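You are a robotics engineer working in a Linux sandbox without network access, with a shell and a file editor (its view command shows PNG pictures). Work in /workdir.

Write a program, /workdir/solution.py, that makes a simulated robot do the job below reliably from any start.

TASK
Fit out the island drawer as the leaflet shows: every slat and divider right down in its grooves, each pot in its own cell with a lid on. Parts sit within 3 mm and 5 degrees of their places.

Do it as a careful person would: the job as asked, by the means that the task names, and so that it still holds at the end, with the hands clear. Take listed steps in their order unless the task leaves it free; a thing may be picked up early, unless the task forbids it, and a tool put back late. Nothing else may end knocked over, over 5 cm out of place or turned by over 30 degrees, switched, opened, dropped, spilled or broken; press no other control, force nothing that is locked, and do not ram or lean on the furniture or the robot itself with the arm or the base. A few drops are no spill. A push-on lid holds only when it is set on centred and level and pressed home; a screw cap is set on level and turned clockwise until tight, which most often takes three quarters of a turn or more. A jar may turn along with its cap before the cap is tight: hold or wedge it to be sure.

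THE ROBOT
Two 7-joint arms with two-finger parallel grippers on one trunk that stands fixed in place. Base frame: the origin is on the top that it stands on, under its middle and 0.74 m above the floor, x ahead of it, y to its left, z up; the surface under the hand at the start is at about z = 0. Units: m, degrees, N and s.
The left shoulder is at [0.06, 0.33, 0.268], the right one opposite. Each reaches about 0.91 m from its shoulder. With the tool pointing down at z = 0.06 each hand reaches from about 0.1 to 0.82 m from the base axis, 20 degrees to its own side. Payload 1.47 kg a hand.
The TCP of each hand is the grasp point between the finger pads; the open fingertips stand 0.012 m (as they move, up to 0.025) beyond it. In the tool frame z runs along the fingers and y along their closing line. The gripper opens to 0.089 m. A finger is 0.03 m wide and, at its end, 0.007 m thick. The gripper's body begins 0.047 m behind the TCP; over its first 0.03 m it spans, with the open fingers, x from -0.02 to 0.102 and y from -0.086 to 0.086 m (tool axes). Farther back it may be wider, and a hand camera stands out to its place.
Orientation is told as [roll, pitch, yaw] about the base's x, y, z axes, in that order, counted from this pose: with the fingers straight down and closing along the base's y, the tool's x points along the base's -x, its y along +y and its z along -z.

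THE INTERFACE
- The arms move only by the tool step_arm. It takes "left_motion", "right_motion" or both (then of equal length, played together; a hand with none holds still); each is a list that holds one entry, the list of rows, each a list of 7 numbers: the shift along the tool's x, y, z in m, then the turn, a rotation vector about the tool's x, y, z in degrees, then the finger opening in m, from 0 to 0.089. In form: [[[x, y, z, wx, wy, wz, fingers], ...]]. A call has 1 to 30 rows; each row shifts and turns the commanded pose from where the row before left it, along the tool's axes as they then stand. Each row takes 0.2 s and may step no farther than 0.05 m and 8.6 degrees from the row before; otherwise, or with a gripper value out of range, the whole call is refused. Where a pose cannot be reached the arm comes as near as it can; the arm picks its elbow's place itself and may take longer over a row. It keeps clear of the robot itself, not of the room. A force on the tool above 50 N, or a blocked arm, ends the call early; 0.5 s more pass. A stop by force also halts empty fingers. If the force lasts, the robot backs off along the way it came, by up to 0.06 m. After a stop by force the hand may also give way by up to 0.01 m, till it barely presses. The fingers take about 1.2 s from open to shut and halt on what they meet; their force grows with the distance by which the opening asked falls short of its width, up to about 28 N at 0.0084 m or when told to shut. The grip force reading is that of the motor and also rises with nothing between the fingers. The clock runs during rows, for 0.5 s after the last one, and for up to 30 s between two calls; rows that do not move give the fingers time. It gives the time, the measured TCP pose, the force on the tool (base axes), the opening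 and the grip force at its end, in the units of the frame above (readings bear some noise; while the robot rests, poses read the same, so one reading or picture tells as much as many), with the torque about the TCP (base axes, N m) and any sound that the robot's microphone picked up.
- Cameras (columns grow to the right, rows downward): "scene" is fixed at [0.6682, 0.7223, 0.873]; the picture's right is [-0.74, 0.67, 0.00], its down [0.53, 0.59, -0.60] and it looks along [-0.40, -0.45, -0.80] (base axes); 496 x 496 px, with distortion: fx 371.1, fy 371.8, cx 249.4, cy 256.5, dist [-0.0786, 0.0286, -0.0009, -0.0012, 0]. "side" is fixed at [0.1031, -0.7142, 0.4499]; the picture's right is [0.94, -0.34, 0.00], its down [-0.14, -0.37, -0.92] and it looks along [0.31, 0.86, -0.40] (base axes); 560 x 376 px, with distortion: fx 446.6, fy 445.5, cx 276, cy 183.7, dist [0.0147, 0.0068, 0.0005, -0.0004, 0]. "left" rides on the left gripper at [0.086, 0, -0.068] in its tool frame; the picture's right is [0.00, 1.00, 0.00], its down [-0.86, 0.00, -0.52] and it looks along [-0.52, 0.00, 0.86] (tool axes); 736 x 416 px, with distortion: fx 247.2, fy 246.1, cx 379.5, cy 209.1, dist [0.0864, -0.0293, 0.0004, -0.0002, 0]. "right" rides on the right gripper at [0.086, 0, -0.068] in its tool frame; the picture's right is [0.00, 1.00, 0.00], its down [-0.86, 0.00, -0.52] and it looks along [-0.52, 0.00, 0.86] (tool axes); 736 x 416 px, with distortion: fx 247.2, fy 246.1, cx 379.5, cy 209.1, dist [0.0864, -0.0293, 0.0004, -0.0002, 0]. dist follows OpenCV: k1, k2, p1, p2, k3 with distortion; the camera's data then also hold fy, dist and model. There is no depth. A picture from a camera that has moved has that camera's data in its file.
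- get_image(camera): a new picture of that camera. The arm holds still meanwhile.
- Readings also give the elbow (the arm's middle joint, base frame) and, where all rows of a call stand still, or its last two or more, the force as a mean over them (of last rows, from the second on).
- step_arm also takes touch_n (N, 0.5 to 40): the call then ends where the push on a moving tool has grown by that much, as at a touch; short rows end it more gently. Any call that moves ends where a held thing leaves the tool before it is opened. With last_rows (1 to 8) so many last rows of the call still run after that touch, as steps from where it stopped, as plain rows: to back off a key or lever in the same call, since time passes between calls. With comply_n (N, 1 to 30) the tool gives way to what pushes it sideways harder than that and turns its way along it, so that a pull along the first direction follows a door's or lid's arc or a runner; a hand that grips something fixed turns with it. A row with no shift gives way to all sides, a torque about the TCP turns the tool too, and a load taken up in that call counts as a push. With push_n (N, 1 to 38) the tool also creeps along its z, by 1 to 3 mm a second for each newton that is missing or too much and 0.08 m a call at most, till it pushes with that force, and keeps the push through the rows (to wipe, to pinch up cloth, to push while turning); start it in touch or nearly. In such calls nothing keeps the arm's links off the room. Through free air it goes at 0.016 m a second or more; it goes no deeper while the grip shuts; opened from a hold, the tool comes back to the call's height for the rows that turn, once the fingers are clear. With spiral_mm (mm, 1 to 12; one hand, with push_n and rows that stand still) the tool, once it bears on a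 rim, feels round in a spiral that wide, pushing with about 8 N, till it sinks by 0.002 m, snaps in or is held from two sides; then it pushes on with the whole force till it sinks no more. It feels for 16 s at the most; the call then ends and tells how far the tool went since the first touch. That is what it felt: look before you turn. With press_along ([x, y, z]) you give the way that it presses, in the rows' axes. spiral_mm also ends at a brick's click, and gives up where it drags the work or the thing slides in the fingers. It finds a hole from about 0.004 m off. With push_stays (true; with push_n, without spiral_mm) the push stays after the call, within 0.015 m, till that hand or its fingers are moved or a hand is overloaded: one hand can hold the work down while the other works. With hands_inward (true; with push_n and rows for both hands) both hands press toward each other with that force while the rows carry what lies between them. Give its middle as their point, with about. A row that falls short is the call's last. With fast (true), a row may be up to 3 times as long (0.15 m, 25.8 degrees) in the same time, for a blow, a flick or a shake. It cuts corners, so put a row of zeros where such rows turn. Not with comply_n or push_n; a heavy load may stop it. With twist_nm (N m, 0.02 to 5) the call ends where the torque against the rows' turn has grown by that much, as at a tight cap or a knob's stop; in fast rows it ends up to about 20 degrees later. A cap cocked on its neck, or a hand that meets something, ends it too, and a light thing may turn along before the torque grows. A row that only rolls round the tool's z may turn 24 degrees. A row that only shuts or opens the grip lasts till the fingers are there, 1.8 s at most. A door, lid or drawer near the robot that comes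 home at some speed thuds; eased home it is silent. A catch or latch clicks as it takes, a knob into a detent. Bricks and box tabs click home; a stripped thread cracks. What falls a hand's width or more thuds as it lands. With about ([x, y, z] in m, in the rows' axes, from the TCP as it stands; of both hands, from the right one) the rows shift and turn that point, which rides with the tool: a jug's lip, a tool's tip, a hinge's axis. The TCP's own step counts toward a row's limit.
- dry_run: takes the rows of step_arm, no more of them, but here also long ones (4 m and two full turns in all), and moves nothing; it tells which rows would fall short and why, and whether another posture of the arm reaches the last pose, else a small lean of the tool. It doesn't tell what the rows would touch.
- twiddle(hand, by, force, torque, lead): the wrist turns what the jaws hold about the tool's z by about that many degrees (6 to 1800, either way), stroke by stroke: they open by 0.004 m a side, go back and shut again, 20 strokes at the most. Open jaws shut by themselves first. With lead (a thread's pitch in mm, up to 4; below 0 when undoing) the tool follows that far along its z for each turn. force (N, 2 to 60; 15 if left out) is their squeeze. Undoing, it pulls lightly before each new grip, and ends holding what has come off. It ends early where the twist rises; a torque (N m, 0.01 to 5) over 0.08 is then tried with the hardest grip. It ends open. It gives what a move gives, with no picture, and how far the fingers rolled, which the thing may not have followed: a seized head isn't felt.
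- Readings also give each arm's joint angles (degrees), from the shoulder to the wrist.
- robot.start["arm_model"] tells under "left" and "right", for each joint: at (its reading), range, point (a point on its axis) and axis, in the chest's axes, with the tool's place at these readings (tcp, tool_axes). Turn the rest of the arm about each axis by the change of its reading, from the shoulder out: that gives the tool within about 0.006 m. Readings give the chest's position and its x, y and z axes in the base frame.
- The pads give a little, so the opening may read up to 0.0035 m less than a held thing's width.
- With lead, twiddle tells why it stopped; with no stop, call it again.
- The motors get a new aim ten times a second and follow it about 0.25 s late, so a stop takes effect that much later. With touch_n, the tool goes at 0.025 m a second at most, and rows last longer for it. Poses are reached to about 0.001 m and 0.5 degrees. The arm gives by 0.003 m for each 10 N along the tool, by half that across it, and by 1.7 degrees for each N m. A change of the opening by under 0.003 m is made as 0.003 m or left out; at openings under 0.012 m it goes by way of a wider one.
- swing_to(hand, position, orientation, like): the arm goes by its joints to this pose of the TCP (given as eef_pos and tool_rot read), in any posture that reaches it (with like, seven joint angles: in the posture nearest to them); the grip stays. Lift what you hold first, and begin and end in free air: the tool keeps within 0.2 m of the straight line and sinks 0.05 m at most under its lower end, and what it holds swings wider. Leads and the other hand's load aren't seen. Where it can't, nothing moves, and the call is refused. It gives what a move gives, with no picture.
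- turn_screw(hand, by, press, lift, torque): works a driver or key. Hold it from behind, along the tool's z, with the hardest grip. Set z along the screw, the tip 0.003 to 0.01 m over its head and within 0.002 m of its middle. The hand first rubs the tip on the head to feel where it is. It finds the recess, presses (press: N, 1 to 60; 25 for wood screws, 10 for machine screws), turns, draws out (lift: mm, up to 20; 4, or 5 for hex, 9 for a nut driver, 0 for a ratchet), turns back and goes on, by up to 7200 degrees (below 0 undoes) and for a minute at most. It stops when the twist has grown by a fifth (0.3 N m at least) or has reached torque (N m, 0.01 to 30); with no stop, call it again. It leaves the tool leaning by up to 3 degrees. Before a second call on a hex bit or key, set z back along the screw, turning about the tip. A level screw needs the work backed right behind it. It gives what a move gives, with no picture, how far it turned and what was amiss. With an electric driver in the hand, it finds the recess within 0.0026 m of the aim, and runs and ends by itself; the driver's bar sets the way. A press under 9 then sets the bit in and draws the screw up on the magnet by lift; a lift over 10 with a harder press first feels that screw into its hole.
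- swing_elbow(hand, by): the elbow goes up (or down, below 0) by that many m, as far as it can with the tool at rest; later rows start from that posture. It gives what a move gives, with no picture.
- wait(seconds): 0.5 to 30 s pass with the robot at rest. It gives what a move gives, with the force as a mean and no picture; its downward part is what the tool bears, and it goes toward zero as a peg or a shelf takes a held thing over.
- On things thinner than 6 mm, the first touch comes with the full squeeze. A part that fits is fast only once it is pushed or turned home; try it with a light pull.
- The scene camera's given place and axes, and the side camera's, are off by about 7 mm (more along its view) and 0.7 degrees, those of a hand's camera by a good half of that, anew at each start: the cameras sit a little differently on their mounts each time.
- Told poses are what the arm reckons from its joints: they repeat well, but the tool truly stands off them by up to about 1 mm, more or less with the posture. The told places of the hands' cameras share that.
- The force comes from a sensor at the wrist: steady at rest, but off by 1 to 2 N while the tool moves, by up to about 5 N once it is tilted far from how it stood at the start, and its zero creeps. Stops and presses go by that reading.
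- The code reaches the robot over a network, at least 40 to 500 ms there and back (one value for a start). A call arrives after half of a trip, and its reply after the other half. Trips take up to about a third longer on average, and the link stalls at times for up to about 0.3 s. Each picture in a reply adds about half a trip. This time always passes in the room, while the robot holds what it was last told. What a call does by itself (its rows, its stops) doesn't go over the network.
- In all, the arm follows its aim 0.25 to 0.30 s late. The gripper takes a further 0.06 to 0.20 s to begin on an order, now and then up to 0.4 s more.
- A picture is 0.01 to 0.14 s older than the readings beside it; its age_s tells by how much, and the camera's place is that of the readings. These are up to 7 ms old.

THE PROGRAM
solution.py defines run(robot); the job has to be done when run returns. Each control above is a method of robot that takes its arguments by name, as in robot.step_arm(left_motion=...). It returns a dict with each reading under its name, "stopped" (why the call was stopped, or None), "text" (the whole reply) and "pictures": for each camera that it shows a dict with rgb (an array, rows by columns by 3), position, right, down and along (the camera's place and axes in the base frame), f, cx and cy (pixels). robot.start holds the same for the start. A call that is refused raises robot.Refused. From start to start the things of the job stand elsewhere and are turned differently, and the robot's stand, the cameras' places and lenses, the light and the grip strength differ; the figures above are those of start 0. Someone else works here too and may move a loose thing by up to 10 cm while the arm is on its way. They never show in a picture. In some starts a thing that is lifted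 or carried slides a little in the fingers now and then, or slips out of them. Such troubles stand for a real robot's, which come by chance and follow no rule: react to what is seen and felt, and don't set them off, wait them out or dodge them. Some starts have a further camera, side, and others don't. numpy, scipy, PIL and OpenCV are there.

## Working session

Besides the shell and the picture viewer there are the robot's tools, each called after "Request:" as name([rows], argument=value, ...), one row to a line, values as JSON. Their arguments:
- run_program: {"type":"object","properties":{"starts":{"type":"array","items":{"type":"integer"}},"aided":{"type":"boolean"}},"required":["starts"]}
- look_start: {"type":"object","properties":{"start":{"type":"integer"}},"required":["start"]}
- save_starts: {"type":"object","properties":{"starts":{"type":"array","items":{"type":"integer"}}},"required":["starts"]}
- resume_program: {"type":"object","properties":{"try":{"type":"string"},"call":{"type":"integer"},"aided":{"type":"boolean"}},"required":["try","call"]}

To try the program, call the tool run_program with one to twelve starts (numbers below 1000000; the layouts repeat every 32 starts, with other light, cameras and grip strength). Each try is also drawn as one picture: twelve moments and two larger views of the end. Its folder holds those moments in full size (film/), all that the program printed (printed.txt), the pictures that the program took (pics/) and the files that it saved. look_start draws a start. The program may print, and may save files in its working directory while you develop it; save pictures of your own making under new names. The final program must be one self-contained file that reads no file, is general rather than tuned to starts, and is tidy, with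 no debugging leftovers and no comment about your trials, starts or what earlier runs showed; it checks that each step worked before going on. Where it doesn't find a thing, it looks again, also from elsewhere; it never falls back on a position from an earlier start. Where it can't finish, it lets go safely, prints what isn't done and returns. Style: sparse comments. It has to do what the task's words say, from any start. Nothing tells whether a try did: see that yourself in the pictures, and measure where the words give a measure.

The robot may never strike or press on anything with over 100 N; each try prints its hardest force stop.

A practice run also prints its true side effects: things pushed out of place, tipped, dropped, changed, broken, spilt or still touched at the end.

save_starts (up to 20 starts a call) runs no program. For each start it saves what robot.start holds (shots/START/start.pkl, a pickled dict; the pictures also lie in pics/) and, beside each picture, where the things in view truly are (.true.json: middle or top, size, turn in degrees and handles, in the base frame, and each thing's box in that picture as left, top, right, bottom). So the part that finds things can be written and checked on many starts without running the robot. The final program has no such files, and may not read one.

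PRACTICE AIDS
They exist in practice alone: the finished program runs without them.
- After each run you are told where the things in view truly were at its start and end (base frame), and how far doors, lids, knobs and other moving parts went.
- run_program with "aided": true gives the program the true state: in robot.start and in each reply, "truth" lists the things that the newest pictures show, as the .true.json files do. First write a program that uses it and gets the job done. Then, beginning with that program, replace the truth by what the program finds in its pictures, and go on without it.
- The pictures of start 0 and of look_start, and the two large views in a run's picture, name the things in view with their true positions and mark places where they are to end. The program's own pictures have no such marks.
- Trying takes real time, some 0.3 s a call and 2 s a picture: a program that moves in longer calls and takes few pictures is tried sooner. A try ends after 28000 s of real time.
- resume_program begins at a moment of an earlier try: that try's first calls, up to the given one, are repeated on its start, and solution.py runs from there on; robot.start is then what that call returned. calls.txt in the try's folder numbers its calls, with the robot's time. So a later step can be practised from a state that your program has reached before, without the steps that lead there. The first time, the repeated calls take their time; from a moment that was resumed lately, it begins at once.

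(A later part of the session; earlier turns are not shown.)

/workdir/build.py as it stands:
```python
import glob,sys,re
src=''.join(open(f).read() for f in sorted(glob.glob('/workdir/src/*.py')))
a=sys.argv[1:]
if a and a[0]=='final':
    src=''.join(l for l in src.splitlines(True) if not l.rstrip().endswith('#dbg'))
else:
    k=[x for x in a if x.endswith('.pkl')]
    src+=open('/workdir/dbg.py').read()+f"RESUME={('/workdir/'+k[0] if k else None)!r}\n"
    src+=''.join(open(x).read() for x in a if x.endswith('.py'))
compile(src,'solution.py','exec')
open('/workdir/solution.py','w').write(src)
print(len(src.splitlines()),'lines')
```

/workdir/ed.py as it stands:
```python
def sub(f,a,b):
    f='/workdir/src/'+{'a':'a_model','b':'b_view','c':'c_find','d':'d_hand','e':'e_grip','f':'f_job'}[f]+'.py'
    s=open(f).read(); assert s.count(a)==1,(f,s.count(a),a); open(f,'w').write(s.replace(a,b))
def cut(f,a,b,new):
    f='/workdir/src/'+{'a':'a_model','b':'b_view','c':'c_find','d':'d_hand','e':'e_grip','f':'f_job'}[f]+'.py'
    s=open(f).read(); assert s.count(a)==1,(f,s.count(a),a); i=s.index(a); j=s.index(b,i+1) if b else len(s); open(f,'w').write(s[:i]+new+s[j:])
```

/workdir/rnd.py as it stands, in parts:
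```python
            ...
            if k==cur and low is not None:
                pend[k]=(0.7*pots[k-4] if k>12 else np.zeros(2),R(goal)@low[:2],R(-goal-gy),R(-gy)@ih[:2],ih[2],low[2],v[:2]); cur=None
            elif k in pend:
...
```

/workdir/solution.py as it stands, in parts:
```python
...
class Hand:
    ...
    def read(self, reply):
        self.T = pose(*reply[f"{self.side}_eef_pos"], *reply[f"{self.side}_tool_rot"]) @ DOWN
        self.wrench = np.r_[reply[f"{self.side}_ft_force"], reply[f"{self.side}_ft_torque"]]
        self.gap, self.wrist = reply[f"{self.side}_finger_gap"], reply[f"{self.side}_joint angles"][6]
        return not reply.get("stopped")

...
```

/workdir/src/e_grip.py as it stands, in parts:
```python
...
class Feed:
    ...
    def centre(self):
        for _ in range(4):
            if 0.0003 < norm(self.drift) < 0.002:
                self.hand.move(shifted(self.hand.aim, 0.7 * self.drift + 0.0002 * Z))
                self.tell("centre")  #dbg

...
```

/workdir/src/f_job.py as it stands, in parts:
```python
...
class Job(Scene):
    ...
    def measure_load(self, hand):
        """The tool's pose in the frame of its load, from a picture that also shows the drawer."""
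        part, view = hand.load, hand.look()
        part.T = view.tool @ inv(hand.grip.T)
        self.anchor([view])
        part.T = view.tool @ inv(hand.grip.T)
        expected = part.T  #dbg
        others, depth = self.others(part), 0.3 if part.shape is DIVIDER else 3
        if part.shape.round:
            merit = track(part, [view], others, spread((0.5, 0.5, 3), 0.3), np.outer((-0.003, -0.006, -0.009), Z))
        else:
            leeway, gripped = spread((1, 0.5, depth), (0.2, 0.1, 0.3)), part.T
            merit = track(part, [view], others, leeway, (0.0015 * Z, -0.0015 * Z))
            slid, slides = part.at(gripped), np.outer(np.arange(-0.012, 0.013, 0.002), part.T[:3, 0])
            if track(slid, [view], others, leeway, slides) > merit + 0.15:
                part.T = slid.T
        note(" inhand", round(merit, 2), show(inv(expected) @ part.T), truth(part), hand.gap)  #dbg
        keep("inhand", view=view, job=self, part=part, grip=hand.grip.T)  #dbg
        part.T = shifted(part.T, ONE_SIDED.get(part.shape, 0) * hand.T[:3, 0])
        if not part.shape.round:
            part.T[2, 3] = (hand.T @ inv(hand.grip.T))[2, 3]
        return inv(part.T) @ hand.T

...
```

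```bash
cd /workdir && cp src_022/e_grip.py src/e_grip.py && cat > tmp/p2.py <<'E'
from ed import *
sub('f','''                if part.shape.round:
                    feed.centre()
''','')
E
PYTHONPATH=. python3 tmp/p2.py && diff -r src src_022; python3 build.py
```

```text
diff -r src/f_job.py src_022/f_job.py
17c17
<         self.seated, self.tries = {}, Counter()
---
>         self.seated = {}
196,197c196
<         slack = 0.0005 * (place in self.seated or self.tries[place] > 2)
<         centred = norm(off[:2, 3]) < {POT: 0.0014 + slack, LID: 0.0018 + slack}.get(shape, 0.004)
---
>         centred = norm(off[:2, 3]) < (0.0018 if shape is POT else 0.0024 if shape is LID else 0.004)
243,244d241
< # The camera sees only one side of a held part, which shifts the fit along the tool's x.
< ONE_SIDED = {DIVIDER: 0.0008, POT: 0.00045, LID: -0.00065}
391c388,389
<         part.T = shifted(part.T, ONE_SIDED.get(part.shape, 0) * hand.T[:3, 0])
---
>         if part.shape is DIVIDER:
>             part.T = shifted(part.T, 0.0008 * hand.T[:3, 0])  # the one end in view looks short
531c529
<         """Where to put a part: a lid goes halfway to its pot's middle."""
---
>         """Where to put a part: a lid goes nearly over its pot's middle."""
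536c534
<                 T = shifted(T, 0.5 * off)
---
>                 T = shifted(T, 0.7 * off)
587a586
>         tries = Counter()
590,591c589,590
<             self.tries[place] += 1
<             if self.tries[place] > TRIES:
---
>             tries[place] += 1
>             if tries[place] > TRIES:
1749 lines
```

Request:
run_program(starts=[108,109,110,111,112,113])

```text
start 108: the program ran to its end; ended at 1194 s after 680 calls; force stops 0; side effects: none; picture: runs/025_start108/film.png
truly, at the start (base frame, m): cross slat middle [0.332, 0.577, 0.025], turned 0.0 degrees; grooved slat middle [0.33, 0.485, 0.025], turned 0.0 degrees; grooved slat middle [0.33, 0.531, 0.025], turned -180.0 degrees; grooved slat middle [0.33, 0.623, 0.025], turned 0.0 degrees; walnut divider middle [0.21, 0.015, 0.024], turned 0.0 degrees; walnut divider middle [0.21, -0.027, 0.024], turned 0.0 degrees; walnut divider middle [0.21, -0.069, 0.024], turned 0.0 degrees; walnut divider middle [0.21, -0.111, 0.024], turned 0.0 degrees; walnut divider middle [0.21, -0.153, 0.024], turned 0.0 degrees; blue spice pot middle [0.393, -0.069, 0.027], turned 100.0 degrees; oak pot lid middle [0.297, -0.28, 0.013], turned 139.0 degrees; white spice pot middle [0.295, 0.001, 0.027], turned -83.0 degrees; oak pot lid middle [0.334, -0.179, 0.013], turned -105.0 degrees; red spice pot middle [0.374, 0.024, 0.027], turned -89.0 degrees; oak pot lid middle [0.511, -0.005, 0.013], turned -97.0 degrees; yellow spice pot middle [0.315, -0.094, 0.027], turned -97.0 degrees
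truly, at the end (base frame, m): cross slat middle [0.383, 0.25, 0.031], turned 90.0 degrees; grooved slat middle [0.321, 0.25, 0.031], turned 0.0 degrees; grooved slat middle [0.32, 0.332, 0.031], turned 0.0 degrees; grooved slat middle [0.32, 0.168, 0.031], turned 0.0 degrees; walnut divider middle [0.331, 0.374, 0.03], turned -90.0 degrees; walnut divider middle [0.232, 0.372, 0.03], turned 90.0 degrees; walnut divider middle [0.331, 0.126, 0.03], turned 90.0 degrees; walnut divider middle [0.282, 0.208, 0.03], turned -90.0 degrees; walnut divider middle [0.232, 0.127, 0.03], turned -90.0 degrees; blue spice pot middle [0.423, 0.372, 0.037], turned 99.0 degrees; oak pot lid middle [0.423, 0.127, 0.07], turned 138.0 degrees; white spice pot middle [0.422, 0.291, 0.037], turned 103.0 degrees; oak pot lid middle [0.423, 0.29, 0.07], turned -105.0 degrees; red spice pot middle [0.422, 0.209, 0.037], turned -85.0 degrees; oak pot lid middle [0.422, 0.372, 0.07], turned -93.0 degrees; yellow spice pot middle [0.422, 0.126, 0.037], turned -96.0 degrees
The drawer is fitted out.

start 109: the program ran to its end; ended at 1343 s after 677 calls; force stops 0; side effects: none; picture: runs/025_start109/film.png
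truly, at the start (base frame, m): cross slat middle [0.382, 0.577, 0.025], turned 0.0 degrees; grooved slat middle [0.38, 0.485, 0.025], turned 0.0 degrees; grooved slat middle [0.38, 0.531, 0.025], turned -180.0 degrees; grooved slat middle [0.38, 0.623, 0.025], turned 0.0 degrees; walnut divider middle [0.26, 0.015, 0.024], turned 0.0 degrees; walnut divider middle [0.26, -0.027, 0.024], turned 0.0 degrees; walnut divider middle [0.26, -0.069, 0.024], turned 0.0 degrees; walnut divider middle [0.26, -0.111, 0.024], turned 0.0 degrees; walnut divider middle [0.26, -0.153, 0.024], turned 0.0 degrees; blue spice pot middle [0.497, -0.074, 0.027], turned -81.0 degrees; oak pot lid middle [0.302, -0.242, 0.013], turned 114.0 degrees; white spice pot middle [0.36, 0.019, 0.027], turned -74.0 degrees; oak pot lid middle [0.488, -0.208, 0.013], turned -20.0 degrees; red spice pot middle [0.443, 0.013, 0.027], turned -97.0 degrees; oak pot lid middle [0.561, 0.015, 0.013], turned -65.0 degrees; yellow spice pot middle [0.356, -0.076, 0.027], turned -82.0 degrees
truly, at the end (base frame, m): cross slat middle [0.433, 0.25, 0.031], turned -90.0 degrees; grooved slat middle [0.37, 0.25, 0.031], turned 0.0 degrees; grooved slat middle [0.37, 0.332, 0.031], turned 0.0 degrees; grooved slat middle [0.37, 0.168, 0.031], turned 0.0 degrees; walnut divider middle [0.282, 0.373, 0.03], turned -90.0 degrees; walnut divider middle [0.331, 0.209, 0.03], turned -90.0 degrees; walnut divider middle [0.38, 0.373, 0.03], turned 90.0 degrees; walnut divider middle [0.282, 0.127, 0.03], turned 90.0 degrees; walnut divider middle [0.38, 0.127, 0.03], turned 90.0 degrees; blue spice pot middle [0.472, 0.373, 0.037], turned -81.0 degrees; oak pot lid middle [0.472, 0.291, 0.07], turned 112.0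 degrees; white spice pot middle [0.472, 0.291, 0.037], turned 16.0 degrees; oak pot lid middle [0.473, 0.127, 0.07], turned -20.0 degrees; red spice pot middle [0.473, 0.209, 0.037], turned -7.0 degrees; oak pot lid middle [0.473, 0.372, 0.07], turned -66.0 degrees; yellow spice pot middle [0.472, 0.126, 0.037], turned -82.0 degrees
The drawer is fitted out.

start 110: the program ran to its end; ended at 1261 s after 684 calls; force stops 0; side effects: none; picture: runs/025_start110/film.png
truly, at the start (base frame, m): cross slat middle [0.382, 0.577, 0.025], turned 0.0 degrees; grooved slat middle [0.38, 0.485, 0.025], turned 0.0 degrees; grooved slat middle [0.38, 0.531, 0.025], turned -180.0 degrees; grooved slat middle [0.38, 0.623, 0.025], turned 0.0 degrees; walnut divider middle [0.26, 0.015, 0.024], turned 0.0 degrees; walnut divider middle [0.26, -0.027, 0.024], turned 0.0 degrees; walnut divider middle [0.26, -0.069, 0.024], turned 0.0 degrees; walnut divider middle [0.26, -0.111, 0.024], turned 0.0 degrees; walnut divider middle [0.26, -0.153, 0.024], turned 0.0 degrees; blue spice pot middle [0.433, -0.106, 0.027], turned -82.0 degrees; oak pot lid middle [0.355, -0.239, 0.013], turned -159.0 degrees; white spice pot middle [0.364, 0.029, 0.027], turned -100.0 degrees; oak pot lid middle [0.481, -0.247, 0.013], turned -1.0 degrees; red spice pot middle [0.44, 0.005, 0.027], turned -90.0 degrees; oak pot lid middle [0.518, 0.014, 0.013], turned 54.0 degrees; yellow spice pot middle [0.347, -0.107, 0.027], turned -83.0 degrees
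truly, at the end (base frame, m): cross slat middle [0.433, 0.25, 0.031], turned 90.0 degrees; grooved slat middle [0.37, 0.25, 0.031], turned 0.0 degrees; grooved slat middle [0.371, 0.332, 0.031], turned 0.0 degrees; grooved slat middle [0.37, 0.168, 0.031], turned 0.0 degrees; walnut divider middle [0.282, 0.374, 0.03], turned -90.0 degrees; walnut divider middle [0.38, 0.374, 0.03], turned -90.0 degrees; walnut divider middle [0.331, 0.209, 0.03], turned 90.0 degrees; walnut divider middle [0.282, 0.128, 0.03], turned -90.0 degrees; walnut divider middle [0.38, 0.128, 0.03], turned -90.0 degrees; blue spice pot middle [0.473, 0.372, 0.037], turned -81.0 degrees; oak pot lid middle [0.472, 0.291, 0.07], turned -159.0 degrees; white spice pot middle [0.473, 0.291, 0.037], turned -10.0 degrees; oak pot lid middle [0.473, 0.129, 0.07], turned 0.0 degrees; red spice pot middle [0.473, 0.21, 0.037], turned -91.0 degrees; oak pot lid middle [0.473, 0.373, 0.07], turned 54.0 degrees; yellow spice pot middle [0.472, 0.127, 0.037], turned -83.0 degrees
The drawer is fitted out.

start 111: the program ran to its end; ended at 1228 s after 710 calls; force stops 0; side effects: none; picture: runs/025_start111/film.png
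truly, at the start (base frame, m): cross slat middle [0.332, 0.577, 0.025], turned 0.0 degrees; grooved slat middle [0.33, 0.485, 0.025], turned 0.0 degrees; grooved slat middle [0.33, 0.531, 0.025], turned -180.0 degrees; grooved slat middle [0.33, 0.623, 0.025], turned 0.0 degrees; walnut divider middle [0.21, 0.015, 0.024], turned 0.0 degrees; walnut divider middle [0.21, -0.027, 0.024], turned 0.0 degrees; walnut divider middle [0.21, -0.069, 0.024], turned 0.0 degrees; walnut divider middle [0.21, -0.111, 0.024], turned 0.0 degrees; walnut divider middle [0.21, -0.153, 0.024], turned 0.0 degrees; blue spice pot middle [0.418, -0.089, 0.027], turned -71.0 degrees; oak pot lid middle [0.295, -0.218, 0.013], turned 59.0 degrees; white spice pot middle [0.306, 0.007, 0.027], turned -92.0 degrees; oak pot lid middle [0.488, -0.242, 0.013], turned -167.0 degrees; red spice pot middle [0.379, -0.01, 0.027], turned -94.0 degrees; oak pot lid middle [0.459, 0.014, 0.013], turned -86.0 degrees; yellow spice pot middle [0.294, -0.091, 0.027], turned -87.0 degrees
truly, at the end (base frame, m): cross slat middle [0.383, 0.25, 0.031], turned -90.0 degrees; grooved slat middle [0.32, 0.25, 0.031], turned 0.0 degrees; grooved slat middle [0.32, 0.332, 0.031], turned 0.0 degrees; grooved slat middle [0.32, 0.168, 0.031], turned 0.0 degrees; walnut divider middle [0.232, 0.374, 0.03], turned 90.0 degrees; walnut divider middle [0.232, 0.128, 0.03], turned -90.0 degrees; walnut divider middle [0.33, 0.126, 0.03], turned 90.0 degrees; walnut divider middle [0.33, 0.373, 0.03], turned -90.0 degrees; walnut divider middle [0.281, 0.209, 0.03], turned -90.0 degrees; blue spice pot middle [0.423, 0.372, 0.037], turned -72.0 degrees; oak pot lid middle [0.423, 0.291, 0.07], turned 59.0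 degrees; white spice pot middle [0.423, 0.291, 0.037], turned 83.0 degrees; oak pot lid middle [0.422, 0.208, 0.07], turned -166.0 degrees; red spice pot middle [0.422, 0.209, 0.037], turned -94.0 degrees; oak pot lid middle [0.423, 0.372, 0.07], turned -86.0 degrees; yellow spice pot middle [0.422, 0.126, 0.037], turned -88.0 degrees
yellow pot: it slipped out of the fingers
The drawer is fitted out.

start 112: the program ran to its end; ended at 1232 s after 708 calls; force stops 0; side effects: none; picture: runs/025_start112/film.png
truly, at the start (base frame, m): cross slat middle [0.332, 0.577, 0.025], turned 0.0 degrees; grooved slat middle [0.33, 0.485, 0.025], turned 0.0 degrees; grooved slat middle [0.33, 0.531, 0.025], turned -180.0 degrees; grooved slat middle [0.33, 0.623, 0.025], turned 0.0 degrees; walnut divider middle [0.21, 0.015, 0.024], turned 0.0 degrees; walnut divider middle [0.21, -0.027, 0.024], turned 0.0 degrees; walnut divider middle [0.21, -0.069, 0.024], turned 0.0 degrees; walnut divider middle [0.21, -0.111, 0.024], turned 0.0 degrees; walnut divider middle [0.21, -0.153, 0.024], turned 0.0 degrees; blue spice pot middle [0.419, -0.073, 0.027], turned -76.0 degrees; oak pot lid middle [0.123, -0.173, 0.013], turned -163.0 degrees; white spice pot middle [0.306, 0.026, 0.027], turned -24.0 degrees; oak pot lid middle [0.436, -0.227, 0.013], turned -171.0 degrees; red spice pot middle [0.388, 0.005, 0.027], turned -87.0 degrees; oak pot lid middle [0.468, 0.011, 0.013], turned -90.0 degrees; yellow spice pot middle [0.33, -0.109, 0.027], turned -109.0 degrees
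truly, at the end (base frame, m): cross slat middle [0.383, 0.25, 0.031], turned -90.0 degrees; grooved slat middle [0.32, 0.25, 0.031], turned 0.0 degrees; grooved slat middle [0.32, 0.332, 0.031], turned 0.0 degrees; grooved slat middle [0.321, 0.168, 0.031], turned 0.0 degrees; walnut divider middle [0.233, 0.374, 0.03], turned 90.0 degrees; walnut divider middle [0.282, 0.21, 0.03], turned -90.0 degrees; walnut divider middle [0.331, 0.126, 0.03], turned 90.0 degrees; walnut divider middle [0.331, 0.372, 0.03], turned -90.0 degrees; walnut divider middle [0.233, 0.128, 0.03], turned -90.0 degrees; blue spice pot middle [0.423, 0.374, 0.037], turned -76.0 degrees; oak pot lid middle [0.423, 0.126, 0.07], turned 17.0 degrees; white spice pot middle [0.422, 0.291, 0.037], turned -114.0 degrees; oak pot lid middle [0.422, 0.291, 0.07], turned -171.0 degrees; red spice pot middle [0.422, 0.209, 0.037], turned -87.0 degrees; oak pot lid middle [0.423, 0.373, 0.07], turned -90.0 degrees; yellow spice pot middle [0.422, 0.127, 0.037], turned -108.0 degrees
The drawer is fitted out.

start 113: the program ran to its end; ended at 1366 s after 749 calls; force stops 0; side effects: none; picture: runs/025_start113/film.png
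truly, at the start (base frame, m): cross slat middle [0.332, 0.577, 0.025], turned 0.0 degrees; grooved slat middle [0.33, 0.485, 0.025], turned 0.0 degrees; grooved slat middle [0.33, 0.531, 0.025], turned -180.0 degrees; grooved slat middle [0.33, 0.623, 0.025], turned 0.0 degrees; walnut divider middle [0.21, 0.015, 0.024], turned 0.0 degrees; walnut divider middle [0.21, -0.027, 0.024], turned 0.0 degrees; walnut divider middle [0.21, -0.069, 0.024], turned 0.0 degrees; walnut divider middle [0.21, -0.111, 0.024], turned 0.0 degrees; walnut divider middle [0.21, -0.153, 0.024], turned 0.0 degrees; blue spice pot middle [0.391, -0.082, 0.027], turned -89.0 degrees; oak pot lid middle [0.334, -0.211, 0.013], turned 166.0 degrees; white spice pot middle [0.301, 0.02, 0.027], turned 88.0 degrees; oak pot lid middle [0.423, -0.218, 0.013], turned 159.0 degrees; red spice pot middle [0.383, 0.013, 0.027], turned -80.0 degrees; oak pot lid middle [0.499, -0.008, 0.013], turned -65.0 degrees; yellow spice pot middle [0.317, -0.082, 0.027], turned -86.0 degrees
truly, at the end (base frame, m): cross slat middle [0.384, 0.25, 0.031], turned -90.0 degrees; grooved slat middle [0.321, 0.332, 0.031], turned 0.0 degrees; grooved slat middle [0.321, 0.25, 0.031], turned 0.0 degrees; grooved slat middle [0.321, 0.168, 0.031], turned 0.0 degrees; walnut divider middle [0.33, 0.373, 0.03], turned -90.0 degrees; walnut divider middle [0.232, 0.127, 0.03], turned -90.0 degrees; walnut divider middle [0.33, 0.127, 0.03], turned 90.0 degrees; walnut divider middle [0.233, 0.374, 0.03], turned 90.0 degrees; walnut divider middle [0.281, 0.209, 0.03], turned -90.0 degrees; blue spice pot middle [0.422, 0.372, 0.037], turned -89.0 degrees; oak pot lid middle [0.422, 0.29, 0.07], turned 166.0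 degrees; white spice pot middle [0.422, 0.29, 0.037], turned -94.0 degrees; oak pot lid middle [0.423, 0.209, 0.07], turned 160.0 degrees; red spice pot middle [0.423, 0.209, 0.037], turned 5.0 degrees; oak pot lid middle [0.422, 0.372, 0.07], turned -66.0 degrees; yellow spice pot middle [0.422, 0.127, 0.037], turned -85.0 degrees
grooved slat: it slipped out of the fingers
grooved slat: it slipped out of the fingers
blue pot: it isn't where it was
The drawer is fitted out.
```

```bash
cd /workdir && python3 sum.py 025; sed -i 's/0.7\*pots/0.5*pots/' rnd.py; python3 rnd.py 025
```

```text
start108 works 1: 170#2 slid -21.4 | 209#3 slid -5 | 259#4 inhand1 0.78 -2.12,0.0  | 328#6 slid -9.3 | 364#7 slid -2.9 | OK 1194 1091 72
start109 works 0: 256#4 inhand1 0.96 -2.01,0.04  | 362#7 inhand1 0.95 2.11,0.04  | 397#8 inhand1 0.95 2.1,0.05  | OK 1343 1156 70
start110 works 4: 148#1 3works | OK 1261 1135 70
start111 works 2: 208#3 slid -5 | 258#4 slid -14.5 | 330#6 slid -5.3 | 530#12 it slipped out of the fingers [294.2 -90.3 135.7 -179.9 0.2  | OK 1228 1115 74
start112 works 0: 634#15 RESTAGE lid right [122.4 -172.8 12.9 0 0 0] [ | 644#15 ASIDE [546.4 -26.6 13.0 0 0 180.0] | OK 1232 1120 83
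start113 works 0: 132#1 it slipped out of the fingers [364.7 551.0 125.4 179.8 0 0.1 | 193#2 it slipped out of the fingers [331.1 531.0 94.6 179.9 0 180. | 222#2 slid -3.5 | 447#8 slid -14.6 | 485#9 it isn't where it was [392.5 -83.1 114.1 180. | OK 1366 1226 90
slat 36 min 0.79 mean [ 0.52 -0.23 -0.24] std [0.51 0.27 0.39]
div 36 min 0.67 mean [ 0.09 -0.07  0.32] std [0.09 0.26 0.58]
pot 30 min 0.82 mean [ 0.13 -0.15  0.12] std [0.46 0.4  0.17]
lid 30 min 0.77 mean [ 0.11 -0.11  0.66] std [0.49 0.56 0.35]
pot 24
  cols  fin(2) reach(2) res(2) res_tool(2) inhand_tool(3) left conf-insp_tool(2) conf-insp(2)
  mean [ 0.11 -0.38  0.18 -0.11 -0.07 -0.27 -0.09  0.13  0.57 -0.04 -0.12  2.53 -0.01 -0.17  0.14  0.21]
  std  [0.51 0.39 0.32 0.39 0.39 0.41 0.41 0.46 0.34 0.27 0.6  2.08 0.27 0.19 0.16 0.21]
  res_tool 0 [-0.07  0.31 -0.29  0.04 -0.08] 0.34
  res_tool 1 [ 0.12  0.03 -1.27  0.11 -0.02] 0.3
  norms [0.61 0.85 1.04 1.51]
lid 24
  cols  fin(2) reach(2) res(2) res_tool(2) inhand_tool(3) left conf-insp_tool(2) conf-insp(2)
  mean [-0.02 -0.2   0.13  0.13 -0.21 -0.14  0.17  0.05 -0.48 -0.3   0.63  1.01 -0.06 -0.09  0.09 -0.  ]
  std  [0.52 0.69 0.41 0.4  0.43 0.51 0.52 0.45 0.3  0.35 0.76 0.32 0.4  0.44 0.29 0.53]
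  res_tool 0 [-1.34 -0.89  0.04  0.12  1.  ] 0.4
  res_tool 1 [-0.18 -0.16 -1.16  0.05 -0.23] 0.24
  norms [0.76 1.01 1.35 1.61]
```

```bash
cd /workdir && rm -rf src_025 && cp -r src src_025 && python3 build.py final && grep -n "note(\|keep(\|dbg\|truth\|checkpoint\|tell(\|open(\|pickle" solution.py; awk 'length>120' solution.py | wc -l; python3 -m pyflakes solution.py 2>&1 | head; sed -n 1,24p solution.py; ls shots | wc -l; python3 - <<'E'
import ast,re,collections
s=open('/workdir/solution.py').read(); t=ast.parse(s)
names=set()
for n in ast.walk(t):
    if isinstance(n,(ast.FunctionDef,ast.ClassDef)): names.add(n.name)
    if isinstance(n,ast.Name) and isinstance(n.ctx,ast.Store): names.add(n.id)
    if isinstance(n,ast.Attribute) and isinstance(n.ctx,ast.Store): names.add(n.attr)
    if isinstance(n,ast.alias): names.add((n.asname or n.name).split('.')[0])
    if isinstance(n,ast.arg): names.add(n.arg)
print('once:',[n for n in names if len(re.findall(r'\b'+n+r'\b',s))<2])
for f in ast.walk(t):
    if isinstance(f,ast.FunctionDef):
        st={n.id for n in ast.walk(f) if isinstance(n,ast.Name) and isinstance(n.ctx,ast.Store)}|{a.arg for a in f.args.args}
        ld={n.id for n in ast.walk(f) if isinstance(n,ast.Name) and isinstance(n.ctx,ast.Load)}
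        if st-ld-{'_'}: print(f.name,st-ld-{'_'})
E
```

```text
1587 lines
0
python3.13: No module named pyflakes
"""Fits out the island drawer: cross slat, grooved slats, dividers, pots and lids.

The hand cameras are calibrated on the drawer. Parts are found by colour and measured by fitting
their edges, then fed into their places by touch. Lengths are in m; poses are 4 x 4 matrices.
"""
import heapq
import itertools
from collections import Counter, namedtuple
from contextlib import suppress
from functools import cache
from operator import itemgetter

import cv2
import numpy as np
from numpy.linalg import inv, norm
from scipy.spatial.transform import Rotation

# ---------------------------------------------------------------- geometry

X, Y, Z = np.eye(3)


def frame(turn=np.eye(3), position=(0, 0, 0)):
    T = np.eye(4)
32
once: []
release {'self'}
meetings {'self'}
```

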